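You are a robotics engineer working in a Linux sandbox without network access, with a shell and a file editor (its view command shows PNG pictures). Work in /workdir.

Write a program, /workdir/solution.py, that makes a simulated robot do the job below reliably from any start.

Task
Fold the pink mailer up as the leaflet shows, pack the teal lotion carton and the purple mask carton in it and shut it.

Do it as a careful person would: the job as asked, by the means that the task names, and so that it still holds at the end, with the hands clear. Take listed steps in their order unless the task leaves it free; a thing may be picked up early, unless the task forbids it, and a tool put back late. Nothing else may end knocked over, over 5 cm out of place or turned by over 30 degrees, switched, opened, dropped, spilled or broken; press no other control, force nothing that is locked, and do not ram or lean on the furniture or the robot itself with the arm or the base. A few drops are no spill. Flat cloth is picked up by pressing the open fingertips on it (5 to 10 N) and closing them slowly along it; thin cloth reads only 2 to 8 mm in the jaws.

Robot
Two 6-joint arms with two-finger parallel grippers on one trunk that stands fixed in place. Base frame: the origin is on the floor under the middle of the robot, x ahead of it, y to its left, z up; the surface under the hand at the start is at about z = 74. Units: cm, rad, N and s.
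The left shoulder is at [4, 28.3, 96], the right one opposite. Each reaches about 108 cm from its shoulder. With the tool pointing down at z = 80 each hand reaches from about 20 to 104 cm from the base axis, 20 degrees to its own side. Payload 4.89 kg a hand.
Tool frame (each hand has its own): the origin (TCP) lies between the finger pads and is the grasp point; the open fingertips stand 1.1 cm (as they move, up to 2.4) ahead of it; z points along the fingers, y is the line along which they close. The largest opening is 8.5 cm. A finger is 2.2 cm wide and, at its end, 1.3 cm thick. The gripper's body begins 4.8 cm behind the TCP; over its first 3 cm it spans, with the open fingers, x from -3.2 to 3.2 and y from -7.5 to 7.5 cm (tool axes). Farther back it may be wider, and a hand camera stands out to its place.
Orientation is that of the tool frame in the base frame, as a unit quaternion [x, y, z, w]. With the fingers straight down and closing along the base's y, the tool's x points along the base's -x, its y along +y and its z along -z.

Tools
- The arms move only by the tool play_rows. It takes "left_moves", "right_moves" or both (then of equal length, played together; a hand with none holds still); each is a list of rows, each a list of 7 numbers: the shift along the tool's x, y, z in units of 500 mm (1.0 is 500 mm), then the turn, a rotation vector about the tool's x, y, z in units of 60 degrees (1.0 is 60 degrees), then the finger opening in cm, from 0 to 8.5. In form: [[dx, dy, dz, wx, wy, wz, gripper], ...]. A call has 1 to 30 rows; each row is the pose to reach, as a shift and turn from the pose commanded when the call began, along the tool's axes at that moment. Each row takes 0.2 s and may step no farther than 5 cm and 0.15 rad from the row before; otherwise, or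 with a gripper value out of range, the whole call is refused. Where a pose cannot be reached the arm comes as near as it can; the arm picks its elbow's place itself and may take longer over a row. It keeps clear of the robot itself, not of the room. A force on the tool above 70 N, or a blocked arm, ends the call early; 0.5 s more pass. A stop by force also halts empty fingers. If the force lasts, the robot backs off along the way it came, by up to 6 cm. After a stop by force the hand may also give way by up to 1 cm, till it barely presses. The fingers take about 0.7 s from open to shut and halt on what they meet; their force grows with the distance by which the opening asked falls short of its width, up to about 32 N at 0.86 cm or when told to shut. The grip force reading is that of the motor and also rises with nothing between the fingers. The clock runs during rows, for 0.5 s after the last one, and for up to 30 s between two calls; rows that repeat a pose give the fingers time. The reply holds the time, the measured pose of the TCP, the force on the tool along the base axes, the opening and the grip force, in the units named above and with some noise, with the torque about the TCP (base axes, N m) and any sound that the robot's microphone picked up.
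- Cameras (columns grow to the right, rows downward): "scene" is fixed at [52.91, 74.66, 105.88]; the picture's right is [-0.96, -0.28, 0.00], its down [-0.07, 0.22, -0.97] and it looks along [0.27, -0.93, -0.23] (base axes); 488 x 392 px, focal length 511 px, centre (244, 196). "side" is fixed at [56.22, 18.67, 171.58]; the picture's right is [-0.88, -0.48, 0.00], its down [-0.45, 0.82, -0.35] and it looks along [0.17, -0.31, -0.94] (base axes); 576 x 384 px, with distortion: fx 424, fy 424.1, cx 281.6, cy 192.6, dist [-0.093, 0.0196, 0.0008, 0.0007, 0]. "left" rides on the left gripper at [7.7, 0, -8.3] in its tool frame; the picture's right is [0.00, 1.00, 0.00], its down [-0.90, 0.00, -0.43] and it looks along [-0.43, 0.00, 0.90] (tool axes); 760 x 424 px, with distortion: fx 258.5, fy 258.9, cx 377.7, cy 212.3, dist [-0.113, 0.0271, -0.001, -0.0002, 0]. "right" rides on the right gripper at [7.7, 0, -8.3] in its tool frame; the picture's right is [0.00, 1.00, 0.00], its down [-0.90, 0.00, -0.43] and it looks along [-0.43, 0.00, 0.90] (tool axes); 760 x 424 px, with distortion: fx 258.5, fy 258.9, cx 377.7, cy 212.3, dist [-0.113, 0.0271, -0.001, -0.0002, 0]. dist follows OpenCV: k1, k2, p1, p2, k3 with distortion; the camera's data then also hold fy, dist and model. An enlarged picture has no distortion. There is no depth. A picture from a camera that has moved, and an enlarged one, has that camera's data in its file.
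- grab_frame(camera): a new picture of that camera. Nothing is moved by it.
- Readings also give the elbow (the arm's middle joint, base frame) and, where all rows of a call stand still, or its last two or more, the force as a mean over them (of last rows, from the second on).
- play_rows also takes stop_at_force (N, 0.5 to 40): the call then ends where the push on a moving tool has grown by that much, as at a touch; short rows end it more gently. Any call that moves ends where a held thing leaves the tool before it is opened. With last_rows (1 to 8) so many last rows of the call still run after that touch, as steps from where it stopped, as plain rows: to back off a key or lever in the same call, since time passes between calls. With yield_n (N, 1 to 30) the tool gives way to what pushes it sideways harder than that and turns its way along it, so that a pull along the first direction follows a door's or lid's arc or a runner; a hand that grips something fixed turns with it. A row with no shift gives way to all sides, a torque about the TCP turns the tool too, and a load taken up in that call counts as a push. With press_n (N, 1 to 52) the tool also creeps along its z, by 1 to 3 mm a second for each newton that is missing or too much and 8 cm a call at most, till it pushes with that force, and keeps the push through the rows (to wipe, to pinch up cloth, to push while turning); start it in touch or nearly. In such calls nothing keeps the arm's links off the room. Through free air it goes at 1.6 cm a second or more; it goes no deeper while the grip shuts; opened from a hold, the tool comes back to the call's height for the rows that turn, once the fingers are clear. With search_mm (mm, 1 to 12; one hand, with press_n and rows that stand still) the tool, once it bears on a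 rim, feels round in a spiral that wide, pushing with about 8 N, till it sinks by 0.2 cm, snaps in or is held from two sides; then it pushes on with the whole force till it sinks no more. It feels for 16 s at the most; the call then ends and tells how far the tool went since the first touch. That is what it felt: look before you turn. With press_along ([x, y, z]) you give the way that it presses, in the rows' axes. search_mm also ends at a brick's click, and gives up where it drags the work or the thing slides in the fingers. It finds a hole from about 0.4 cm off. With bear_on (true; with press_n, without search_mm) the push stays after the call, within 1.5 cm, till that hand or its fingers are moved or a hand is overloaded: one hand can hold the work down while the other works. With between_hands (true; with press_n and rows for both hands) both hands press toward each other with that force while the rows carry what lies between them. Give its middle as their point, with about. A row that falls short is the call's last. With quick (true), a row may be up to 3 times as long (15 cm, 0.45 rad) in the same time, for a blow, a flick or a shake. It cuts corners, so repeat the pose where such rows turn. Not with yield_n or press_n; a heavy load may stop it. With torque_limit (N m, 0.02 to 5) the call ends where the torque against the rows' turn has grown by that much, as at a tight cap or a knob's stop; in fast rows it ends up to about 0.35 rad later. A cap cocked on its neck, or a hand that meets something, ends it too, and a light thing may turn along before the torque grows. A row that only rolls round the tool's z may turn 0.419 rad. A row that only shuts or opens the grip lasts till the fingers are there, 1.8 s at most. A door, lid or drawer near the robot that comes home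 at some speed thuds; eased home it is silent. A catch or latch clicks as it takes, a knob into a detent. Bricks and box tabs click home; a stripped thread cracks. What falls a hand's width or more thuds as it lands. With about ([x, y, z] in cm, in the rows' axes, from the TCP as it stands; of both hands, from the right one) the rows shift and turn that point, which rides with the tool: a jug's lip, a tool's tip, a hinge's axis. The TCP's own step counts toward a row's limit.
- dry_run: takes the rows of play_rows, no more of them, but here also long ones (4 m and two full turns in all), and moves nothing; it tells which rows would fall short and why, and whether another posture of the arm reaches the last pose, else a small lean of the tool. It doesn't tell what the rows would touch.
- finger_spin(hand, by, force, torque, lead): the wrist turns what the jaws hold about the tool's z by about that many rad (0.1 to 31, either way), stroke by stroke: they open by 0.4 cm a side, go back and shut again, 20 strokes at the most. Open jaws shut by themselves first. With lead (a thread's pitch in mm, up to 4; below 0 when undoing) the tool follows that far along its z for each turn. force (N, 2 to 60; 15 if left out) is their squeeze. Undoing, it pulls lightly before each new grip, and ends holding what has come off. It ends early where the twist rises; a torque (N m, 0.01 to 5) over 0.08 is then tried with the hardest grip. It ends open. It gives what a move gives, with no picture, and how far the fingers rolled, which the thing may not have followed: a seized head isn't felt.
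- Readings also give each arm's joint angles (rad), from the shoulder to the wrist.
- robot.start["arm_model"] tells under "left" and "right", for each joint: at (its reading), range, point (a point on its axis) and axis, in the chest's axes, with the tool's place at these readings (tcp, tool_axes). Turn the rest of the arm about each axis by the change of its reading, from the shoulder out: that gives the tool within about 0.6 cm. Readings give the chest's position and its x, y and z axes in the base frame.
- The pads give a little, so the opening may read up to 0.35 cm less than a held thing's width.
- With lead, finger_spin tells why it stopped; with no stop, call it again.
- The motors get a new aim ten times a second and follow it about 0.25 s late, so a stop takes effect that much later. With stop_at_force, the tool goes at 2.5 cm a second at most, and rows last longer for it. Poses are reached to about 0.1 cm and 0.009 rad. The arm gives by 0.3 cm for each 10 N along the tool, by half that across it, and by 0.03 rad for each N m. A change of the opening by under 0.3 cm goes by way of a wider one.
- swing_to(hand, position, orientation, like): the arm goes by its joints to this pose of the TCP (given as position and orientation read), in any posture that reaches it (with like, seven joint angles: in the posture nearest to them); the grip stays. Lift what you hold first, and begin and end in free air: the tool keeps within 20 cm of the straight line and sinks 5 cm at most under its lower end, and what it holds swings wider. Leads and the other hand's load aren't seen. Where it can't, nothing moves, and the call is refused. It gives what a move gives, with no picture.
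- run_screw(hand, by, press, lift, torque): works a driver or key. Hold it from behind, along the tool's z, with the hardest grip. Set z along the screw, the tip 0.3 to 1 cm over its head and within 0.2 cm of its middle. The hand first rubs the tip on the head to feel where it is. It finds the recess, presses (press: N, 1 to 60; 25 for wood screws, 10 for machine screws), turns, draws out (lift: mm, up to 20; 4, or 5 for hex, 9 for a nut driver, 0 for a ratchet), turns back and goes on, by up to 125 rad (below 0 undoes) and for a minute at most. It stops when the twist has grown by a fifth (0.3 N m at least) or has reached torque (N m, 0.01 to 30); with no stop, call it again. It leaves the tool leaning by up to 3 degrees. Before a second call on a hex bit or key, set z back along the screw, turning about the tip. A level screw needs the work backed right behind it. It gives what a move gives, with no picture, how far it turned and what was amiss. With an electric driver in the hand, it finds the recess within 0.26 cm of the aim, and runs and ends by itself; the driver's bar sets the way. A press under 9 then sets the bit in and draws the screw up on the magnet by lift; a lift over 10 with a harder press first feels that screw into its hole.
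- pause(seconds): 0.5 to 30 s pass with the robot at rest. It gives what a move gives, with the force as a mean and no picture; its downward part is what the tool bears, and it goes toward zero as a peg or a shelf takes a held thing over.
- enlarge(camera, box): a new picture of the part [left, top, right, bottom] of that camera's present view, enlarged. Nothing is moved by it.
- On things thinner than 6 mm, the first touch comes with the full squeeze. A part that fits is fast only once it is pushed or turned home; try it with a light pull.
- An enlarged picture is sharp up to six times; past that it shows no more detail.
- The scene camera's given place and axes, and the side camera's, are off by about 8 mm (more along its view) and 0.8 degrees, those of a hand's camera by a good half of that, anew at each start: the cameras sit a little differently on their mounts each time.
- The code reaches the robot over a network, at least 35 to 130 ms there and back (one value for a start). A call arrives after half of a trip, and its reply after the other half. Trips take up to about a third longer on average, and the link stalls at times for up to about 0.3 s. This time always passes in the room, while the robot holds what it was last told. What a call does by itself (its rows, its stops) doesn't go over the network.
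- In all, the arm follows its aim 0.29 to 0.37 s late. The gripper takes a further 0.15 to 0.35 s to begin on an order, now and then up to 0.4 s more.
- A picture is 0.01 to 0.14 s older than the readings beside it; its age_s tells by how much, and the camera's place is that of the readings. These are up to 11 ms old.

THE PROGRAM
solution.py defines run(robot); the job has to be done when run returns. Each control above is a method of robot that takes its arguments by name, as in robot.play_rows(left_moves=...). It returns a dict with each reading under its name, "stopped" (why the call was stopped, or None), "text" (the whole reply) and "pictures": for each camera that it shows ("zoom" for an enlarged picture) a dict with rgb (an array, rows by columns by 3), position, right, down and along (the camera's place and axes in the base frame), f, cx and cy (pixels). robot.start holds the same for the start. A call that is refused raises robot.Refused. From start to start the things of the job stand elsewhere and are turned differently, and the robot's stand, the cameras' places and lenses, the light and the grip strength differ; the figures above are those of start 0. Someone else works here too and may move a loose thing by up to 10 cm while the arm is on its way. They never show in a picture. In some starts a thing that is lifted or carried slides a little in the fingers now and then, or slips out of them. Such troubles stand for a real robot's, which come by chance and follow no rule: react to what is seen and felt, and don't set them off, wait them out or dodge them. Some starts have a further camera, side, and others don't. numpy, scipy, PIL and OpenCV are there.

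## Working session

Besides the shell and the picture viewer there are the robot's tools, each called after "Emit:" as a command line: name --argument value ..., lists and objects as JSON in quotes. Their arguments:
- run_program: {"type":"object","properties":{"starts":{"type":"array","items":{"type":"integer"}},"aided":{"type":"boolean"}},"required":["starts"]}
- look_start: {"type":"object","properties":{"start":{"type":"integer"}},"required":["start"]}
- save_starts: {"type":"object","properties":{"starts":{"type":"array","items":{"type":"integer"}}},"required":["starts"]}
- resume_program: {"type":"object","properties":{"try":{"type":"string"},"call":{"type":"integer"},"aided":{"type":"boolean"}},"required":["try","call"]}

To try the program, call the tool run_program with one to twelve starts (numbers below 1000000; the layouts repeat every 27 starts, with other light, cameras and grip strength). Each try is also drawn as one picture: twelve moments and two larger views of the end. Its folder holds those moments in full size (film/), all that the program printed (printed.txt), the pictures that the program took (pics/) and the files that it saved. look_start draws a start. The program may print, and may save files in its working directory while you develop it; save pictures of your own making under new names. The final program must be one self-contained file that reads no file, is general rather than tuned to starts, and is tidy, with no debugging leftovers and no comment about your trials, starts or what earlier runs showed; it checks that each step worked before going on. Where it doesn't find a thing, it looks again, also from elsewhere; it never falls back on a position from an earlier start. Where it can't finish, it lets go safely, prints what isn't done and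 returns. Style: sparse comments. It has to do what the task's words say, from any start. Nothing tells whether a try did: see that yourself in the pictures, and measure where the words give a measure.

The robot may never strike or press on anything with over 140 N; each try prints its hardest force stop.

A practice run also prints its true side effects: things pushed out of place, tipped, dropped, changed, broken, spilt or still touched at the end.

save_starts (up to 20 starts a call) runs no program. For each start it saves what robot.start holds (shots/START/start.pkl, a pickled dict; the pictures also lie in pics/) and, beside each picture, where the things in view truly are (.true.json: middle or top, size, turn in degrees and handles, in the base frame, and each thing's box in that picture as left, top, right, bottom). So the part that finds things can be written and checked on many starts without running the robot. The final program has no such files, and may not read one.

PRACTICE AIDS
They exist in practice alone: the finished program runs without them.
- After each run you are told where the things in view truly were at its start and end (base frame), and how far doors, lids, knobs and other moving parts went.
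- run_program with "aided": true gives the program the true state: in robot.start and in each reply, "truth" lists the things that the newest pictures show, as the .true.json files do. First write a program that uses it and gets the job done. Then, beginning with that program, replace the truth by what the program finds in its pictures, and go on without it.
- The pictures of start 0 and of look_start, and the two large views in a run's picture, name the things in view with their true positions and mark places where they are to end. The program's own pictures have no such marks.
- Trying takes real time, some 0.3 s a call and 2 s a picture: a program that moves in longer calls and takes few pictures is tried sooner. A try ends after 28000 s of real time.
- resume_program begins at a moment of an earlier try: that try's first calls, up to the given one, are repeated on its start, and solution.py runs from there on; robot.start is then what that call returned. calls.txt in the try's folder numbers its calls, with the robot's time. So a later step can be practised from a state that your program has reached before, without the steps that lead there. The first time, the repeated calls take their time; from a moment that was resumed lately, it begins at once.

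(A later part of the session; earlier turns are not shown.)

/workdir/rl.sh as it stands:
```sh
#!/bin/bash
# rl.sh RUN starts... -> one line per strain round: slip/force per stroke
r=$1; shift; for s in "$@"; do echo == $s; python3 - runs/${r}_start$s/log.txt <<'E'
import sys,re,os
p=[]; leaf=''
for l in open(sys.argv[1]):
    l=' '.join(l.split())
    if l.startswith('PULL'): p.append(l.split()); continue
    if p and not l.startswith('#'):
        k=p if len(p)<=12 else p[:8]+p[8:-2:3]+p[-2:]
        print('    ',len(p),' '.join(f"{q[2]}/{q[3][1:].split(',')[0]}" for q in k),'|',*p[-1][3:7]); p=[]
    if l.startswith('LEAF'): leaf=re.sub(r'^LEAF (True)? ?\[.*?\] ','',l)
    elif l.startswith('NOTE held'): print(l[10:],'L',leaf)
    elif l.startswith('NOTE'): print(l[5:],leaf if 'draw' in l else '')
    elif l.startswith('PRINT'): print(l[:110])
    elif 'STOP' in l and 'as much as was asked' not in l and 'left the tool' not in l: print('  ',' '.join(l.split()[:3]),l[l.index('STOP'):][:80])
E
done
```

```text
truly, at the end (base frame, cm): pink mailer middle [74.6, 20.2, 74.2], turned -88.0 degrees; teal lotion carton middle [70.3, 44.3, 74.9], turned -177.0 degrees; pink mailer inside top [75.0, 20.2, 74.3], turned -88.0 degrees; purple mask carton middle [69.8, -28.1, 74.9], turned 0.0 degrees; pink mailer left front ear middle [67.6, 30.7, 76.7], turned to 0.1 degrees (shut 90.0, open 0.0); pink mailer front wall middle [67.9, 19.9, 76.8], turned to 59.7 degrees (shut 90.0, open 0.0); pink mailer left wall top middle [74.0, 35.4, 74.2], turned to -0.0 degrees (shut 90.0, open 0.0); pink mailer left inner wall middle [73.9, 38.7, 74.2], turned to -0.0 degrees (shut 90.0, open 0.0); pink mailer left outer wall middle [74.1, 32.1, 74.2], turned to 0.3 degrees (shut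 90.0, open 0.0); teal colour bowl middle [69.8, -39.3, 76.6], turned 13.0 degrees; pink mailer left back ear middle [82.2, 31.2, 74.2], turned to 0.5 degrees (shut 90.0, open 0.0); pink mailer right front ear middle [68.4, 9.2, 76.7], turned to 0.1 degrees (shut 90.0, open 0.0); pink mailer right inner wall middle [75.3, 1.6, 74.3], turned to -0.0 degrees (shut 90.0, open 0.0); pink mailer back wall middle [82.8, 20.5, 74.2], turned to -0.0 degrees (shut 90.0, open 0.0); clamp bar middle [78.0, 59.8, 75.4], turned 0.0 degrees; pink mailer right wall top middle [75.2, 4.9, 74.2], turned to 0.0 degrees (shut 90.0, open 0.0)
truly, parts that move: pink mailer right front ear turns from 90 (shut) to 0 (open) degrees: 0.1 at the start, 0.1 to 0.4 on the way, 0.1 at the end; pink mailer right inner wall turns from 90 (shut) to 0 (open) degrees: -0 at the start, -0 to 0.5 on the way, -0 at the end; pink mailer right wall top turns from 90 (shut) to 0 (open) degrees: -0 at the start, -0.1 to 0.3 on the way, 0 at the end; pink mailer left front ear turns from 90 (shut) to 0 (open) degrees: -0 at the start, -0 to 0.4 on the way, 0.1 at the end; pink mailer right outer wall turns from 90 (shut) to 0 (open) degrees: -0 at the start, -1.1 to 1.3 on the way, 0.1 at the end; pink mailer front wall turns from 90 (shut) to 0 (open) degrees: 0 at the start, 0 to 103.2 on the way, 59.7 at the end; pink mailer left inner wall turns from 90 (shut) to 0 (open) degrees: -0 at the start, -0.1 to 0.1 on the way, -0 at the end; pink mailer left wall top turns from 90 (shut) to 0 (open) degrees: -0.1 at the start, -0.1 to 0.1 on the way, -0 at the end
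Stopped: the blank is stuck fast in the leaflet's stand. Not done: fold the back wall up, fold the front wall up, fold the right ears in, fold the left ears in, lock the left side wall, lock the right side wall, pack the teal lotion carton, pack the purple mask carton, fold the right wing in, fold the left wing in, shut the lid.

start 261: the program ran to its end; ended at 973 s after 713 calls; force stops 19, the hardest at 86 N; side effects: none; picture: runs/074_start261/film.png
truly, at the start (base frame, cm): pink mailer middle [79.7, -14.8, 74.3], turned -17.0 degrees; teal lotion carton middle [72.8, 18.6, 74.9], turned -29.0 degrees; pink mailer inside top [79.8, -14.4, 74.4], turned -17.0 degrees; purple mask carton middle [70.1, -33.6, 74.9], turned -5.0 degrees; teal colour bowl middle [65.3, -48.0, 76.6], turned 20.0 degrees; pink mailer left front ear middle [67.1, -19.4, 74.2], turned to 0.0 degrees (shut 90.0, open 0.0); pink colour bowl middle [82.3, -49.0, 76.6], turned -20.0 degrees; pink mailer front wall middle [77.3, -22.6, 74.2], turned to 0.6 degrees (shut 90.0, open 0.0); pink mailer right front ear middle [87.6, -25.7, 74.2], turned to 0.0 degrees (shut 90.0, open 0.0); pink mailer left outer wall middle [68.3, -11.4, 74.3], turned to -0.0 degrees (shut 90.0, open 0.0); pink mailer left lid wing middle [75.0, 3.6, 74.5], turned to -0.0 degrees (shut 90.0, open 0.0); pink mailer left wall top middle [65.1, -10.4, 74.3], turned to -0.0 degrees (shut 90.0, open 0.0); pink mailer left inner wall middle [61.9, -9.4, 74.3], turned to -0.0 degrees (shut 90.0, open 0.0); pink mailer left back ear middle [71.8, -4.0, 74.4], turned to -0.0 degrees (shut 90.0, open 0.0); pink mailer right outer wall middle [91.1, -18.3, 74.2], turned to -0.3 degrees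 (shut 90.0, open 0.0); pink mailer right wall top middle [94.3, -19.3, 74.2], turned to 1.2 degrees (shut 90.0, open 0.0)
truly, at the end (base frame, cm): pink mailer middle [80.3, -26.3, 74.2], turned 3.0 degrees; teal lotion carton middle [67.3, 26.0, 74.9], turned 0.0 degrees; pink mailer inside top [80.3, -25.9, 74.3], turned 3.0 degrees; purple mask carton middle [70.7, -39.6, 74.9], turned -8.0 degrees; pink mailer left inner wall middle [61.8, -27.3, 74.2], turned to 0.1 degrees (shut 90.0, open 0.0); pink mailer left wall top middle [65.1, -27.1, 74.2], turned to 0.1 degrees (shut 90.0, open 0.0); pink mailer left outer wall middle [68.5, -26.9, 74.2], turned to -0.0 degrees (shut 90.0, open 0.0); pink mailer left front ear middle [71.0, -34.9, 76.1], turned to 55.3 degrees (shut 90.0, open 0.0); pink mailer left back ear middle [69.2, -18.8, 74.2], turned to 0.8 degrees (shut 90.0, open 0.0); teal colour bowl middle [65.3, -48.0, 76.6], turned 20.0 degrees; pink mailer left lid wing middle [69.6, -10.6, 74.2], turned to 0.8 degrees (shut 90.0, open 0.0); clamp bar middle [73.0, 49.8, 75.4], turned 0.0 degrees; pink mailer front wall middle [80.8, -34.4, 74.2], turned to -0.8 degrees (shut 90.0, open 0.0); pink mailer back wall middle [79.9, -18.1, 74.2], turned to 0.4 degrees (shut 90.0, open 0.0); clamp bar middle [73.0, 54.0, 75.4], turned 0.0 degrees; bar rest middle [73.0, 54.0, 74.5], turned 0.0 degrees
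truly, parts that move: pink mailer left front ear turns from 90 (shut) to 0 (open) degrees: 0 at the start, 0 to 100.8 on the way, 55.3 at the end; pink mailer front wall turns from 90 (shut) to 0 (open) degrees: 0.6 at the start, -2.1 to 1.9 on the way, -0.8 at the end; pink mailer right front ear turns from 90 (shut) to 0 (open) degrees: 0 at the start, -0.3 to 1.9 on the way, -0.3 at the end; pink mailer left outer wall turns from 90 (shut) to 0 (open) degrees: -0 at the start, -0.6 to 3.6 on the way, -0 at the end; pink mailer left lid wing turns from 90 (shut) to 0 (open) degrees: -0 at the start, -0.1 to 0.8 on the way, 0.8 at the end; pink mailer left wall top turns from 90 (shut) to 0 (open) degrees: -0 at the start, -0.5 to 0.1 on the way, 0.1 at the end; pink mailer left inner wall turns from 90 (shut) to 0 (open) degrees: -0 at the start, -0.5 to 0.1 on the way, 0.1 at the end; pink mailer left back ear turns from 90 (shut) to 0 (open) degrees: -0 at the start, -0.1 to 1.3 on the way, 0.8 at the end
Stopped: the blank is stuck fast in the leaflet's stand. Not done: fold the back wall up, fold the front wall up, fold the right ears in, fold the left ears in, lock the left side wall, lock the right side wall, pack the teal lotion carton, pack the purple mask carton, fold the right wing in, fold the left wing in, shut the lid.

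start 262: the program ran to its end; ended at 870 s after 383 calls; force stops 0; side effects: none; picture: runs/074_start262/film.png
truly, at the start (base frame, cm): pink mailer middle [80.1, 0.3, 74.1], turned -170.0 degrees; teal lotion carton middle [75.2, 21.5, 74.9], turned -93.0 degrees; pink mailer inside top [80.2, -0.1, 74.3], turned -170.0 degrees; purple mask carton middle [68.5, -27.9, 74.9], turned -71.0 degrees; pink mailer right front ear middle [68.2, 6.4, 74.1], turned to -0.0 degrees (shut 90.0, open 0.0); pink mailer right inner wall middle [61.9, -2.9, 74.1], turned to -0.0 degrees (shut 90.0, open 0.0); pink mailer right lid wing middle [73.2, -17.4, 74.1], turned to 0.0 degrees (shut 90.0, open 0.0); pink mailer right back ear middle [71.0, -9.5, 74.1], turned to 0.0 degrees (shut 90.0, open 0.0); pink mailer front wall middle [78.7, 8.4, 74.1], turned to 0.0 degrees (shut 90.0, open 0.0); pink mailer right wall top middle [65.1, -2.3, 74.1], turned to -0.0 degrees (shut 90.0, open 0.0); pink mailer right outer wall middle [68.4, -1.7, 74.1], turned to -0.0 degrees (shut 90.0, open 0.0); teal colour bowl middle [70.3, -43.0, 76.6], turned 20.0 degrees; pink mailer lid middle [83.0, -15.7, 74.1], turned to -0.0 degrees (shut 90.0, open 0.0); pink mailer left front ear middle [89.3, 10.1, 74.1], turned to -0.0 degrees (shut 90.0, open 0.0); pink mailer back wall middle [81.6, -7.8, 74.1], turned to -0.0 degrees (shut 90.0, open 0.0); pink mailer tuck flap middle [84.3, -23.2, 74.1], turned to -0.0 degrees (shut 90.0, open 0.0)
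truly, at the end (base frame, cm): pink mailer middle [68.1, 2.7, 74.1], turned -92.0 degrees; teal lotion carton middle [68.6, 2.6, 75.2], turned 178.0 degrees; pink mailer inside top [68.5, 2.7, 74.3], turned -92.0 degrees; purple mask carton middle [68.0, 2.4, 77.0], turned 87.0 degrees; pink mailer right wall top middle [67.9, -5.8, 80.2], turned to 93.4 degrees (shut 90.0, open 0.0); pink mailer left wall top middle [68.4, 11.2, 80.2], turned to 93.8 degrees (shut 90.0, open 0.0); pink mailer left front ear middle [65.5, 11.3, 77.1], turned to 89.4 degrees (shut 90.0, open 0.0); pink mailer right front ear middle [65.0, -5.7, 77.1], turned to 89.7 degrees (shut 90.0, open 0.0); pink mailer right outer wall middle [67.8, -6.2, 77.2], turned to 89.6 degrees (shut 90.0, open 0.0); pink mailer left outer wall middle [68.4, 11.5, 77.2], turned to 89.6 degrees (shut 90.0, open 0.0); pink mailer right inner wall middle [67.9, -5.5, 77.2], turned to 85.9 degrees (shut 90.0, open 0.0); pink mailer left inner wall middle [68.4, 10.8, 77.2], turned to 85.5 degrees (shut 90.0, open 0.0); pink mailer right lid wing middle [68.1, -4.7, 77.8], turned to 97.5 degrees (shut 90.0, open 0.0); pink mailer left lid wing middle [68.5, 10.1, 77.8], turned to 97.7 degrees (shut 90.0, open 0.0); pink mailer right back ear middle [70.7, -5.9, 77.0], turned to 89.5 degrees (shut 90.0, open 0.0); pink mailer left back ear middle [71.2, 11.1, 77.0], turned to 89.5 degrees (shut 90.0, open 0.0)
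truly, parts that move: pink mailer right front ear turns from 90 (shut) to 0 (open) degrees: -0 at the start, -27.8 to 161.7 on the way, 89.7 at the end; pink mailer right inner wall turns from 90 (shut) to 0 (open) degrees: -0 at the start, -0 to 110.3 on the way, 85.9 at the end; pink mailer right lid wing turns from 90 (shut) to 0 (open) degrees: 0 at the start, 0 to 168.6 on the way, 97.5 at the end; pink mailer right back ear turns from 90 (shut) to 0 (open) degrees: 0 at the start, -34 to 151.8 on the way, 89.5 at the end; pink mailer front wall turns from 90 (shut) to 0 (open) degrees: 0 at the start, -0.1 to 148.4 on the way, 89.8 at the end; pink mailer right wall top turns from 90 (shut) to 0 (open) degrees: -0 at the start, -0.2 to 98.8 on the way, 93.4 at the end; pink mailer right outer wall turns from 90 (shut) to 0 (open) degrees: -0 at the start, -0.1 to 90.4 on the way, 89.6 at the end; pink mailer lid turns from 90 (shut) to 0 (open) degrees: -0 at the start, -5.3 to 92 on the way, 92 at the end
move the purple mask carton aside: the right hand met something unexpected
The mailer is folded, packed and shut.

start 263: the program ran to its end; ended at 757 s after 323 calls; force stops 0; side effects: none; picture: runs/074_start263/film.png
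truly, at the start (base frame, cm): pink mailer middle [72.9, -6.3, 74.1], turned 40.0 degrees; teal lotion carton middle [89.2, 32.9, 74.9], turned -125.0 degrees; pink mailer inside top [72.6, -6.0, 74.3], turned 40.0 degrees; purple mask carton middle [87.5, -29.4, 74.9], turned -108.0 degrees; teal colour bowl middle [70.3, -43.0, 76.6], turned 20.0 degrees; pink mailer left front ear middle [69.9, -19.4, 74.1], turned to -0.0 degrees (shut 90.0, open 0.0); pink colour bowl middle [87.3, -44.0, 76.6], turned -20.0 degrees; pink mailer left inner wall middle [58.7, -18.4, 74.1], turned to -0.0 degrees (shut 90.0, open 0.0); pink mailer left wall top middle [61.2, -16.2, 74.1], turned to -0.0 degrees (shut 90.0, open 0.0); pink mailer left outer wall middle [63.8, -14.0, 74.1], turned to -0.0 degrees (shut 90.0, open 0.0); pink mailer front wall middle [78.2, -12.5, 74.1], turned to 0.0 degrees (shut 90.0, open 0.0); pink mailer left back ear middle [59.5, -7.2, 74.1], turned to 0.0 degrees (shut 90.0, open 0.0); pink mailer right front ear middle [86.3, -5.5, 74.1], turned to -0.0 degrees (shut 90.0, open 0.0); pink mailer back wall middle [67.5, -0.1, 74.1], turned to -0.0 degrees (shut 90.0, open 0.0)
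truly, at the end (base frame, cm): pink mailer middle [68.9, 2.8, 74.1], turned -95.0 degrees; teal lotion carton middle [69.3, 3.0, 75.2], turned 175.0 degrees; pink mailer inside top [69.3, 2.7, 74.3], turned -95.0 degrees; purple mask carton middle [68.5, 2.6, 77.0], turned -95.0 degrees; pink mailer right wall top middle [68.2, -5.7, 80.2], turned to 94.5 degrees (shut 90.0, open 0.0); pink mailer left wall top middle [69.6, 11.3, 80.2], turned to 93.7 degrees (shut 90.0, open 0.0); pink mailer left front ear middle [66.7, 11.5, 77.1], turned to 89.4 degrees (shut 90.0, open 0.0); pink mailer right front ear middle [65.3, -5.5, 77.1], turned to 89.6 degrees (shut 90.0, open 0.0); pink mailer right outer wall middle [68.1, -6.0, 77.2], turned to 89.6 degrees (shut 90.0, open 0.0); pink mailer left outer wall middle [69.6, 11.6, 77.2], turned to 89.6 degrees (shut 90.0, open 0.0); pink mailer right inner wall middle [68.2, -5.3, 77.2], turned to 84.9 degrees (shut 90.0, open 0.0); pink mailer right lid wing middle [68.4, -4.6, 77.8], turned to 98.0 degrees (shut 90.0, open 0.0); pink mailer left inner wall middle [69.6, 10.9, 77.2], turned to 85.6 degrees (shut 90.0, open 0.0); pink mailer left lid wing middle [69.7, 10.1, 77.8], turned to 98.1 degrees (shut 90.0, open 0.0); pink mailer right back ear middle [71.0, -5.9, 77.0], turned to 89.5 degrees (shut 90.0, open 0.0); pink mailer left back ear middle [72.4, 11.0, 77.0], turned to 89.5 degrees (shut 90.0, open 0.0)
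truly, parts that move: pink mailer left front ear turns from 90 (shut) to 0 (open) degrees: -0 at the start, -27.8 to 159.6 on the way, 89.4 at the end; pink mailer left inner wall turns from 90 (shut) to 0 (open) degrees: -0 at the start, -0 to 109.8 on the way, 85.6 at the end; pink mailer left wall top turns from 90 (shut) to 0 (open) degrees: -0 at the start, -0.4 to 98.5 on the way, 93.7 at the end; pink mailer left outer wall turns from 90 (shut) to 0 (open) degrees: -0 at the start, -0.1 to 90.4 on the way, 89.6 at the end; pink mailer front wall turns from 90 (shut) to 0 (open) degrees: 0 at the start, 0 to 148.5 on the way, 89.5 at the end; pink mailer left back ear turns from 90 (shut) to 0 (open) degrees: 0 at the start, -27.8 to 150.7 on the way, 89.5 at the end; pink mailer right front ear turns from 90 (shut) to 0 (open) degrees: -0 at the start, -27.8 to 159.3 on the way, 89.6 at the end; pink mailer back wall turns from 90 (shut) to 0 (open) degrees: -0 at the start, -0 to 148.3 on the way, 90.9 at the end
The mailer is folded, packed and shut.

start 264: the program ran to its end; ended at 459 s after 415 calls; force stops 12, the hardest at 70 N; side effects: none; picture: runs/074_start264/film.png
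truly, at the start (base frame, cm): pink mailer middle [79.9, -11.4, 74.2], turned -42.0 degrees; teal lotion carton middle [74.8, 21.8, 74.9], turned 128.0 degrees; pink mailer inside top [80.2, -11.1, 74.4], turned -42.0 degrees; purple mask carton middle [84.3, -35.9, 74.9], turned 76.0 degrees; pink mailer left inner wall middle [66.0, 0.9, 74.3], turned to 0.1 degrees (shut 90.0, open 0.0); pink mailer left wall top middle [68.5, -1.2, 74.3], turned to 0.0 degrees (shut 90.0, open 0.0); pink mailer left outer wall middle [71.0, -3.5, 74.2], turned to 0.1 degrees (shut 90.0, open 0.0); pink mailer left back ear middle [77.2, 1.8, 74.3], turned to -0.0 degrees (shut 90.0, open 0.0); pink mailer left front ear middle [66.5, -10.3, 74.2], turned to 0.2 degrees (shut 90.0, open 0.0); pink mailer front wall middle [74.5, -17.5, 74.2], turned to 0.6 degrees (shut 90.0, open 0.0); pink mailer left lid wing middle [83.3, 7.3, 74.2], turned to -0.0 degrees (shut 90.0, open 0.0); teal colour bowl middle [70.3, -53.0, 76.6], turned 20.0 degrees; pink mailer right front ear middle [82.6, -24.6, 74.2], turned to 0.3 degrees (shut 90.0, open 0.0); pink mailer back wall middle [85.4, -5.3, 74.3], turned to -0.9 degrees (shut 90.0, open 0.0); pink mailer lid middle [90.7, 0.7, 74.2], turned to -0.3 degrees (shut 90.0, open 0.0); pink mailer tuck flap middle [95.8, 6.5, 74.1], turned to 0.5 degrees (shut 90.0, open 0.0)
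truly, at the end (base frame, cm): pink mailer middle [60.4, -13.6, 74.2], turned -16.0 degrees; teal lotion carton middle [74.8, 21.8, 74.9], turned 128.0 degrees; pink mailer inside top [60.5, -13.3, 74.3], turned -16.0 degrees; purple mask carton middle [82.1, -40.0, 74.9], turned 0.0 degrees; pink mailer left front ear middle [49.0, -18.7, 76.1], turned to 61.9 degrees (shut 90.0, open 0.0); pink mailer front wall middle [58.2, -21.5, 74.1], turned to 0.0 degrees (shut 90.0, open 0.0); pink mailer right front ear middle [68.5, -24.4, 74.2], turned to 0.9 degrees (shut 90.0, open 0.0); pink mailer right outer wall middle [71.9, -17.0, 74.2], turned to -0.0 degrees (shut 90.0, open 0.0); pink mailer left outer wall middle [49.0, -10.3, 74.1], turned to -0.8 degrees (shut 90.0, open 0.0); pink mailer right wall top middle [75.1, -17.9, 74.2], turned to 0.7 degrees (shut 90.0, open 0.0); pink mailer tuck flap middle [67.1, 9.3, 74.2], turned to 0.3 degrees (shut 90.0, open 0.0); pink mailer left wall top middle [45.8, -9.4, 74.1], turned to -0.3 degrees (shut 90.0, open 0.0); pink mailer back wall middle [62.7, -5.8, 74.2], turned to 0.0 degrees (shut 90.0, open 0.0); pink mailer right inner wall middle [78.3, -18.8, 74.2], turned to 0.8 degrees (shut 90.0, open 0.0); pink mailer left lid wing middle [55.4, 4.7, 74.2], turned to 0.8 degrees (shut 90.0, open 0.0); pink mailer left inner wall middle [42.6, -8.5, 74.0], turned to -0.2 degrees (shut 90.0, open 0.0)
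truly, parts that move: pink mailer left inner wall turns from 90 (shut) to 0 (open) degrees: 0.1 at the start, -0.4 to 0.1 on the way, -0.2 at the end; pink mailer left wall top turns from 90 (shut) to 0 (open) degrees: 0 at the start, -0.5 to 0 on the way, -0.3 at the end; pink mailer left outer wall turns from 90 (shut) to 0 (open) degrees: 0.1 at the start, -1.6 to 0.5 on the way, -0.8 at the end; pink mailer left back ear turns from 90 (shut) to 0 (open) degrees: -0 at the start, -0.2 to 1 on the way, -0.2 at the end; pink mailer left front ear turns from 90 (shut) to 0 (open) degrees: 0.2 at the start, -0.1 to 106.1 on the way, 61.9 at the end; pink mailer front wall turns from 90 (shut) to 0 (open) degrees: 0.6 at the start, -3.1 to 0.9 on the way, 0 at the end; pink mailer left lid wing turns from 90 (shut) to 0 (open) degrees: -0 at the start, -0.4 to 1.1 on the way, 0.8 at the end; pink mailer right front ear turns from 90 (shut) to 0 (open) degrees: 0.3 at the start, 0.3 to 2.8 on the way, 0.9 at the end
free the blank from the leaflet: the blank and the stand are not both seen
free the blank from the leaflet: the blank and the stand are not both seen
Stopped: could not free the blank from the leaflet. Not done: fold the back wall up, fold the front wall up, fold the right ears in, fold the left ears in, lock the left side wall, lock the right side wall, pack the teal lotion carton, pack the purple mask carton, fold the right wing in, fold the left wing in, shut the lid.

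start 265: the program ran to its end; ended at 1310 s after 640 calls; force stops 4, the hardest at 73 N; side effects: none; picture: runs/074_start265/film.png
truly, at the start (base frame, cm): pink mailer middle [75.6, 1.1, 74.2], turned -69.0 degrees; teal lotion carton middle [72.1, 31.4, 74.9], turned 124.0 degrees; pink mailer inside top [75.9, 1.3, 74.4], turned -69.0 degrees; purple mask carton middle [84.4, -27.0, 74.9], turned 89.0 degrees; teal colour bowl middle [65.3, -53.0, 76.6], turned 20.0 degrees; pink mailer right inner wall middle [82.1, -16.3, 74.2], turned to -0.0 degrees (shut 90.0, open 0.0); pink mailer right front ear middle [71.8, -11.7, 74.4], turned to -0.0 degrees (shut 90.0, open 0.0); pink colour bowl middle [82.3, -54.0, 76.6], turned -20.0 degrees; pink mailer right wall top middle [80.9, -13.2, 74.3], turned to -0.0 degrees (shut 90.0, open 0.0); pink mailer right outer wall middle [79.7, -10.0, 74.3], turned to -1.3 degrees (shut 90.0, open 0.0); pink mailer left inner wall middle [69.0, 18.5, 74.1], turned to -0.0 degrees (shut 90.0, open 0.0); pink mailer left wall top middle [70.2, 15.5, 74.1], turned to 0.0 degrees (shut 90.0, open 0.0); pink mailer left front ear middle [64.2, 8.4, 74.1], turned to 0.7 degrees (shut 90.0, open 0.0); pink mailer left outer wall middle [71.4, 12.3, 74.1], turned to 0.7 degrees (shut 90.0, open 0.0); pink mailer right back ear middle [86.9, -6.1, 74.4], turned to -0.0 degrees (shut 90.0, open 0.0); pink mailer front wall middle [67.9, -1.7, 74.2], turned to -0.0 degrees (shut 90.0, open 0.0)
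truly, at the end (base frame, cm): pink mailer middle [58.3, 0.3, 74.1], turned -83.0 degrees; teal lotion carton middle [58.4, 0.3, 75.2], turned -175.0 degrees; pink mailer inside top [58.7, 0.3, 74.3], turned -83.0 degrees; purple mask carton middle [58.5, -0.3, 77.0], turned 99.0 degrees; pink mailer right wall top middle [59.3, -8.2, 80.3], turned to 90.4 degrees (shut 90.0, open 0.0); pink mailer left wall top middle [57.3, 8.7, 80.3], turned to 90.5 degrees (shut 90.0, open 0.0); pink mailer right front ear middle [56.1, -8.6, 77.3], turned to 89.4 degrees (shut 90.0, open 0.0); pink mailer right outer wall middle [59.3, -8.5, 77.2], turned to 89.5 degrees (shut 90.0, open 0.0); pink mailer right inner wall middle [59.2, -7.8, 77.3], turned to 88.9 degrees (shut 90.0, open 0.0); pink mailer left outer wall middle [57.3, 9.1, 77.2], turned to 89.5 degrees (shut 90.0, open 0.0); pink mailer left front ear middle [54.1, 8.3, 77.3], turned to 89.4 degrees (shut 90.0, open 0.0); pink mailer right lid wing middle [60.1, -6.9, 77.8], turned to 100.2 degrees (shut 90.0, open 0.0); pink mailer left inner wall middle [57.4, 8.4, 77.3], turned to 88.8 degrees (shut 90.0, open 0.0); pink mailer left back ear middle [60.5, 9.1, 77.3], turned to 89.4 degrees (shut 90.0, open 0.0); pink mailer left lid wing middle [58.4, 7.6, 77.8], turned to 100.3 degrees (shut 90.0, open 0.0); pink mailer right back ear middle [62.5, -7.8, 77.3], turned to 89.4 degrees (shut 90.0, open 0.0)
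truly, parts that move: pink mailer right inner wall turns from 90 (shut) to 0 (open) degrees: -0 at the start, -0.4 to 99.9 on the way, 88.9 at the end; pink mailer right front ear turns from 90 (shut) to 0 (open) degrees: -0 at the start, -46.8 to 156.7 on the way, 89.4 at the end; pink mailer right wall top turns from 90 (shut) to 0 (open) degrees: -0 at the start, -0.6 to 98.3 on the way, 90.4 at the end; pink mailer right outer wall turns from 90 (shut) to 0 (open) degrees: -1.3 at the start, -2.5 to 90.4 on the way, 89.5 at the end; pink mailer left inner wall turns from 90 (shut) to 0 (open) degrees: -0 at the start, -0.2 to 108.8 on the way, 88.8 at the end; pink mailer left wall top turns from 90 (shut) to 0 (open) degrees: 0 at the start, -0.3 to 98.6 on the way, 90.5 at the end; pink mailer left front ear turns from 90 (shut) to 0 (open) degrees: 0.7 at the start, -46.8 to 154.5 on the way, 89.4 at the end; pink mailer left outer wall turns from 90 (shut) to 0 (open) degrees: 0.7 at the start, -0.8 to 90.5 on the way, 89.5 at the end
The mailer is folded, packed and shut.

start 266: the program ran to its end; ended at 1194 s after 560 calls; force stops 1, the hardest at 70 N; side effects: none; picture: runs/074_start266/film.png
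truly, at the start (base frame, cm): pink mailer middle [80.5, 20.6, 74.3], turned -137.0 degrees; teal lotion carton middle [70.3, 46.1, 74.9], turned 68.0 degrees; pink mailer inside top [80.8, 20.3, 74.5], turned -137.0 degrees; purple mask carton middle [67.7, -4.5, 74.9], turned -128.0 degrees; pink mailer right inner wall middle [66.8, 8.0, 74.2], turned to 0.1 degrees (shut 90.0, open 0.0); pink mailer right wall top middle [69.2, 10.2, 74.1], turned to 0.1 degrees (shut 90.0, open 0.0); pink mailer right outer wall middle [71.7, 12.5, 74.1], turned to 1.1 degrees (shut 90.0, open 0.0); pink mailer right back ear middle [78.0, 7.3, 74.2], turned to 1.2 degrees (shut 90.0, open 0.0); pink mailer right front ear middle [67.1, 19.2, 74.2], turned to 1.1 degrees (shut 90.0, open 0.0); clamp bar middle [73.0, 54.8, 75.4], turned 0.0 degrees; clamp bar middle [73.0, 59.0, 75.4], turned 0.0 degrees; pink mailer right lid wing middle [84.2, 1.9, 74.2], turned to 0.7 degrees (shut 90.0, open 0.0); bar rest middle [73.0, 59.0, 74.5], turned 0.0 degrees; clamp bar middle [73.0, 63.2, 75.4], turned 0.0 degrees
truly, at the end (base frame, cm): pink mailer middle [61.9, 2.0, 74.1], turned -90.0 degrees; teal lotion carton middle [62.4, 2.4, 75.2], turned 0.0 degrees; pink mailer inside top [62.3, 2.0, 74.3], turned -90.0 degrees; purple mask carton middle [61.6, 1.5, 77.0], turned -89.0 degrees; pink mailer left wall top middle [62.0, 10.5, 80.2], turned to 93.8 degrees (shut 90.0, open 0.0); pink mailer right wall top middle [61.9, -6.5, 80.2], turned to 94.0 degrees (shut 90.0, open 0.0); pink mailer left front ear middle [59.1, 10.5, 77.0], turned to 89.5 degrees (shut 90.0, open 0.0); pink mailer right front ear middle [59.0, -6.5, 77.0], turned to 89.5 degrees (shut 90.0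, open 0.0); pink mailer left outer wall middle [62.0, 10.8, 77.2], turned to 89.6 degrees (shut 90.0, open 0.0); pink mailer right outer wall middle [61.9, -6.9, 77.2], turned to 89.6 degrees (shut 90.0, open 0.0); pink mailer left inner wall middle [62.0, 10.1, 77.2], turned to 85.6 degrees (shut 90.0, open 0.0); pink mailer right inner wall middle [61.9, -6.2, 77.2], turned to 85.3 degrees (shut 90.0, open 0.0); pink mailer left lid wing middle [62.2, 9.4, 77.8], turned to 97.9 degrees (shut 90.0, open 0.0); pink mailer right lid wing middle [62.1, -5.3, 77.8], turned to 100.6 degrees (shut 90.0, open 0.0); pink mailer left back ear middle [64.9, 10.5, 77.1], turned to 89.4 degrees (shut 90.0, open 0.0); pink mailer right back ear middle [64.8, -6.6, 77.1], turned to 89.5 degrees (shut 90.0, open 0.0)
truly, parts that move: pink mailer right inner wall turns from 90 (shut) to 0 (open) degrees: 0.1 at the start, 0 to 110.2 on the way, 85.3 at the end; pink mailer right wall top turns from 90 (shut) to 0 (open) degrees: 0.1 at the start, -0.2 to 98.4 on the way, 94 at the end; pink mailer right outer wall turns from 90 (shut) to 0 (open) degrees: 1.1 at the start, -1.4 to 90.5 on the way, 89.6 at the end; pink mailer right back ear turns from 90 (shut) to 0 (open) degrees: 1.2 at the start, -28 to 156.8 on the way, 89.5 at the end; pink mailer right front ear turns from 90 (shut) to 0 (open) degrees: 1.1 at the start, -34.8 to 158.6 on the way, 89.5 at the end; pink mailer right lid wing turns from 90 (shut) to 0 (open) degrees: 0.7 at the start, -0.9 to 172 on the way, 100.6 at the end; pink mailer front wall turns from 90 (shut) to 0 (open) degrees: 0 at the start, -0.2 to 150.3 on the way, 90.4 at the end; pink mailer back wall turns from 90 (shut) to 0 (open) degrees: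 -0 at the start, -1.2 to 148.3 on the way, 90.1 at the end
move the purple mask carton aside: the purple mask carton is not in the fingers
fold the right ears in: an ear is jammed
The mailer is folded, packed and shut.
```

```bash
cd /workdir && ./rl.sh 074 264 | cut -c1-220 | head -90
```

```text
== 264
draw left front ear 9.8 [0. 0.] [102.86 -11.69] -97.9 [12.3 0. ]
   #32 t53 slide:1306 STOP stopped in row 6 (right hand): the force on the tool passed its limit at 70
   #33 t54 slide:1305 STOP stopped in row 3 (right hand): the force on the tool passed its limit at 70
   #35 t57 slide:1306 STOP stopped in row 3 (right hand): the force on the tool passed its limit at 70
   #36 t58 slide:1305 STOP stopped in row 1 (right hand): the force on the tool passed its limit at 70
   #37 t59 slide:1305 STOP stopped in row 4 (right hand): the force on the tool passed its limit at 70
   #38 t60 slide:1305 STOP stopped in row 2 (right hand): the force on the tool passed its limit at 70
draw left front ear 9.5 [ 0.05 -0.06] [101.80 -11.48] -94.3 [12.4 0.1]
   #49 t76 slide:1306 STOP stopped in row 7 (right hand): the force on the tool passed its limit at 70
   #51 t78 slide:1306 STOP stopped in row 3 (right hand): the force on the tool passed its limit at 70
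   #53 t81 slide:1306 STOP stopped in row 3 (right hand): the force on the tool passed its limit at 70
   #54 t82 slide:1305 STOP stopped in row 1 (right hand): the force on the tool passed its limit at 70
draw left front ear 3.0 [ 0.07 -0.07] [94.51 -8.16] -90.3 [12.4 0.2]
   #67 t101 slide:1306 STOP stopped in row 3 (right hand): the force on the tool passed its limit at 70
   #69 t104 slide:1306 STOP stopped in row 5 (right hand): the force on the tool passed its limit at 70
draw left front ear -2.2 [ 0.08 -0.08] [89.32 -6.78] -89.0 [1.7 0. ]
right t 136 [ 61. -16.] [0.5 0.1] skew 31 [-12.6 29.9] str 56 L [92.83 -8.13] -88.2 [11.1 0.1]
soft 
board 0 23 14.4 
     8 0:0.2/20 0:0.6/30 0:1.1/35 -8:1.0/36 -16:1.4/42 -21:1.3/41 -13:3.5/1 -5:4.6/1 | P1,0,-0,2 g0.32 M-0.1 A0,-0
right t 165 [ 42. -16.] [ 1.2 -0.4] skew 16 None str 37 L [81.64 -10.43] -103.3 None
right t 191 [ 49. -14.] [-1.2 -0.4] skew 19 [-12.7 30.1] str 37 L [82.73 -10.70] -100.6 [ 8.7 -0.2]
soft 
board 0 23 2.6 
     3 0:1.4/0 0:2.5/0 0:3.6/-0 | P-0,-0,0,-0 g0.31 M0.0 A0,0
right t 211 [ 43. -14.] [-0.9 -0.2] skew 19 None str 37 L [82.89 -10.76] -101.1 None
right t 237 [ 49. -14.] [-1.2 -0.4] skew 19 [-12.8 30.2] str 37 L [82.96 -10.84] -100.3 [ 7.8 -0.2]
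soft 
board 0 23 1.8 
     3 0:1.4/0 0:2.5/-0 0:3.6/-0 | P-0,0,-0,0 g0.28 M-0.0 A-0,0
right t 257 [ 44. -13.] [-1. -0.4] skew 19 None str 37 L [83.17 -10.88] -100.8 None
PRINT free the blank from the leaflet: the blank and the stand are not both seen
PRINT free the blank from the leaflet: the blank and the stand are not both seen
right t 354 [ 50. -17.] [-0.1 -0.1] skew 15 [-12.3 28.6] str 37 L [82.97 -10.88] -100.7 [8.1 1.4]
soft 
board 0 23 1.6 
     3 0:1.4/-0 0:2.5/0 0:3.6/-0 | P-0,-0,-0,-0 g0.27 M-0.0 A0,0
right t 375 [ 45. -17.] [ 0.3 -0.7] skew 16 None str 37 L [83.30 -10.89] -100.5 None
right t 403 [ 50. -18.] [-0.1 0.1] skew 12 [-12.6 29.4] str 37 L [83.09 -10.91] -100.6 [6.8 0.6]
soft 
board 0 23 1.3 
     3 0:1.4/0 0:2.5/-0 0:3.6/-0 | P-0,0,-0,-0 g0.29 M0.0 A-0,0
right t 424 [ 45. -18.] [-0.3 -0.5] skew 11 None str 37 L [83.76 -10.94] -100.3 None
PRINT Stopped: could not free the blank from the leaflet. Not done: fold the back wall up, fold the front wall
```

```bash
cd /workdir && ./rl.sh 074 260 | cut -c1-200 | head -70
```

```text
== 260
draw front 13.2 [0. 0.] [95.16 -0.34] -102.5 [-14.4 7.8]
draw front -2.5 [0.04 0.02] [82.47 2.33] -90.8 [-14.4 7.8]
left t 103 [61. 17.] [-4.3 -0.2] skew -21 [ 3.7 24.2] str 56 L [86.46 3.73] -89.3 [-14.4 7.7]
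soft 
board 0 23 6.0 
     12 0:0.4/15 0:0.9/26 0:1.2/36 8:0.5/45 0:0.6/34 -8:0.9/27 -12:1.0/26 -4:0.8/29 4:0.4/35 -4:0.9/24 -12:1.0/22 -4:1.3/27 | P27,30,8,6 g0.63 M-1.1 A-6,-1
left t 138 [53. 17.] [-4.4 -0.3] skew -20 [ 3.7 24.3] str 32 L [78.10 1.36] -94.2 [-14.4 7.6]
hard 
board 22 23 -6.1 
   #126 t177 strain:1133 STOP stopped in row 6 (left hand): the force on the tool passed its limit at 75 
     14 0:0.5/14 0:0.6/30 0:0.6/38 0:0.9/42 0:0.9/49 0:1.1/54 4:1.2/57 8:1.4/54 10:1.3/58 -2:2.0/53 -6:2.3/50 -10:4.9/12 | P12,10,-4,4 g0.28 M0.2 A2,2
left t 183 [59. 17.] [-4.3 -0.2] skew -21 [ 3.8 24.5] str 32 L [85.55 3.60] -89.7 [-14.3 7.3]
hard 
board 0 23 8.4 
     20 0:0.5/15 0:0.8/25 0:0.9/29 8:0.4/36 0:1.0/25 -8:1.2/29 -12:1.3/30 -4:1.3/31 4:0.9/38 -5:1.1/23 -12:1.8/22 -4:1.4/35 -12:2.0/21 -4:1.7/34 | P34,34,5,11 g0.70 M-1.4 A-4,-1
left t 278 [49. 17.] [-5. -0.1] skew -20 [ 4. 24.8] str 30 L [74.81 0.55] -93.7 [-14.5 7. ]
hard 
board 22 23 -11.3 
   #214 t317 strain:1133 STOP stopped in row 6 (left hand): the force on the tool passed its limit at 75 
     13 0:0.3/17 0:0.5/32 0:0.5/40 0:0.6/46 0:0.5/56 4:0.9/52 8:0.9/55 10:0.9/56 6:1.4/48 -6:1.4/55 -10:4.2/11 | P11,10,-3,3 g0.35 M0.2 A2,2
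left t 323 [61. 17.] [-4.9 0. ] skew -20 [ 4.2 25.1] str 30 L [87.50 2.54] -89.2 [-14.3 6.7]
hard 
board 0 23 8.4 
     19 0:0.3/17 0:0.6/24 0:0.8/26 -8:0.8/29 -14:0.8/29 -6:1.0/26 2:0.5/33 -6:0.7/28 -14:0.9/25 -6:0.8/24 -14:1.5/15 -6:1.1/33 -0:0.8/36 | P36,31,4,9 g0.75 M-1.5 A-5,-0
left t 416 [51. 17.] [-4.5 -0.2] skew -18 [ 4.5 25.4] str 30 L [76.79 -1.12] -96.1 [-14.2 6.3]
regrip 
hard 
board 22 23 -8.7 
   #314 t476 strain:1133 STOP stopped in row 3 (left hand): the force on the tool passed its limit at 70 
     24 0:0.3/17 0:0.4/33 0:0.5/39 0:0.7/45 0:0.8/52 4:1.0/54 8:1.0/55 4:1.4/49 -0:1.4/54 -12:2.1/48 -4:2.0/54 8:1.8/57 -0:2.3/50 -8:2.5/49 -12:2.6/49 | P49,44,2,14 g0.31 M0.0 A-0,46
left t 483 [61. 15.] [-3.1 -0.4] skew -17 [ 5.1 27.1] str 30 L [88.24 -1.56] -94.2 [-14.7 4.4]
hard 
board 22 23 1.2 
     35 0:0.2/19 0:0.5/32 0:0.5/39 0:0.6/46 0:0.7/52 4:1.0/53 7:1.0/54 3:1.2/51 -1:1.3/52 -13:2.2/36 -6:1.2/61 6:1.8/49 -1:2.7/32 -13:2.4/45 -6:2.3/51 6:2.4/54 -1:3.0/42 -5:3.0/45 -9:3.4/43 | P43,43,3
left t 558 [59. 15.] [-2.9 0.5] skew -11 [ 4.9 28.5] str 30 L [88.36 -2.86] -90.1 [-15.5 3.2]
hard 
board 22 23 -0.0 
     31 0:0.0/22 0:0.1/29 0:0.3/34 0:0.3/41 0:0.4/47 0:0.4/52 -4:1.0/49 -8:1.1/50 -12:1.3/50 -15:1.5/53 -3:1.9/46 -7:2.2/43 -19:2.4/48 -7:2.7/45 -3:2.7/49 -15:3.3/42 -19:3.8/40 | P40,40,8,13 g0.42 M0.
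left t 619 [59. 15.] [-2.8 0.6] skew -11 [ 5. 29.] str 30 L [88.69 -3.42] -90.4 [-15.7 2.7]
hard 
board 22 23 -0.0 
     29 0:0.1/21 0:0.3/36 0:0.3/43 0:0.4/49 -4:0.7/50 -8:1.0/47 -12:1.1/50 -16:1.2/51 -19:1.4/48 -7:1.3/54 -3:1.5/53 -15:2.0/48 -11:2.7/31 1:2.5/42 -11:2.4/48 -15:3.1/41 -19:3.5/41 | P41,41,8,12 g0.44
left t 678 [59. 15.] [-2.9 0.5] skew -11 [ 5. 29.2] str 30 L [88.73 -4.04] -91.3 [-15.9 2.5]
hard 
board 22 23 -0.0 
     30 0:0.2/19 0:0.5/33 0:0.5/40 0:0.7/45 0:0.7/51 -4:1.0/50 -8:1.3/47 -12:1.5/48 -16:1.7/49 -11:1.6/54 1:1.8/50 -11:2.2/49 -15:1.8/63 -3:2.5/52 -7:2.8/48 -15:3.5/42 -19:4.0/41 | P41,42,9,13 g0.47 M
left t 738 [59. 15.] [-2.8 0.4] skew -10 [ 5.1 29.4] str 30 L [89.00 -4.55] -91.1 [-16.1 2.3]
hard 
board 22 23 -0.0 
     29 -0:0.2/19 -0:0.4/33 -0:0.5/40 -0:0.6/47 -4:0.8/50 -8:1.0/49 -12:1.4/46 -16:1.5/49 -20:1.7/48 -8:1.3/56 -4:1.9/46 -16:2.0/52 -12:2.7/38 -0:1.9/60 -12:2.9/43 -16:2.8/51 -20:3.0/48 | P48,46,9,13 
left t 797 [59. 15.] [-2.9 0.6] skew -9 [ 5.1 29.3] str 30 L [88.87 -4.95] -90.4 [-16.4 2.4]
hard 
board 22 23 -0.0 
   #597 t859 strain:1133 STOP stopped in row 3 (left hand): the force on the tool passed its limit at 70 
     35 -1:0.1/21 -1:0.3/34 -1:0.4/42 -1:0.6/47 -1:0.7/50 -5:1.0/49 -9:1.2/48 -13:1.4/49 -17:1.6/48 -13:1.6/51 -1:1.6/51 -13:2.2/50 -17:2.3/53 -5:2.3/54 -9:2.8/47 -21:3.3/47 -9:3.3/57 -5:4.0/41 -1:2.9
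left t 865 [59. 15.] [-3.1 0. ] skew -7 [ 5.1 28.9] str 30 L [90.26 -4.74] -86.9 [-17. 2.7]
hard 
board 22 23 -0.0 
     30 -3:0.3/17 -3:0.4/33 -3:0.5/40 -3:0.6/47 -3:0.6/51 -7:1.2/46 -11:1.3/49 -15:1.6/47 -19:2.0/45 -14:1.7/52 -3:1.5/54 -15:2.4/48 -18:1.9/63 -6:2.8/42 -11:2.9/45 -19:3.4/37 -22:3.5/43 | P43,41,3,14
left t 926 [59. 15.] [-3. 0.5] skew -6 [ 5.2 29.1] str 30 L [90.43 -4.42] -85.4 [-16.9 2.6]
hard 
board 22 23 -0.0 
     29 -4:0.2/20 -4:0.1/38 -4:0.2/44 -4:0.2/51 -8:0.7/48 -12:0.9/47 -16:1.2/47 -20:1.6/46 -24:1.8/48 -12:1.2/55 -8:1.8/46 -20:2.3/47 -16:1.7/63 -4:2.3/47 -16:2.7/53 -20:3.0/46 -24:3.4/46 | P46,43,6,1
left t 986 [59. 15.] [-3. 0.5] skew -6 [ 5.2 28.9] str 30 L [90.49 -4.78] -84.6 [-17.2 2.8]
hard 
board 22 23 -0.0 
     34 -4:0.1/20 -4:0.3/35 -4:0.4/41 -4:0.5/48 -8:0.8/50 -12:1.1/47 -16:1.4/47 -20:1.7/46 -24:1.9/48 -16:1.5/56 -4:1.5/53 -12:2.1/49 -24:2.3/56 -16:2.6/46 -4:2.3/50 -12:3.0/46 -24:3.7/46 -24:3.8/49 |
left t 1051 [59. 15.] [-3. 0.5] skew -5 [ 5.2 28.8] str 30 L [90.71 -5.12] -83.9 [-17.6 2.9]
hard 
```

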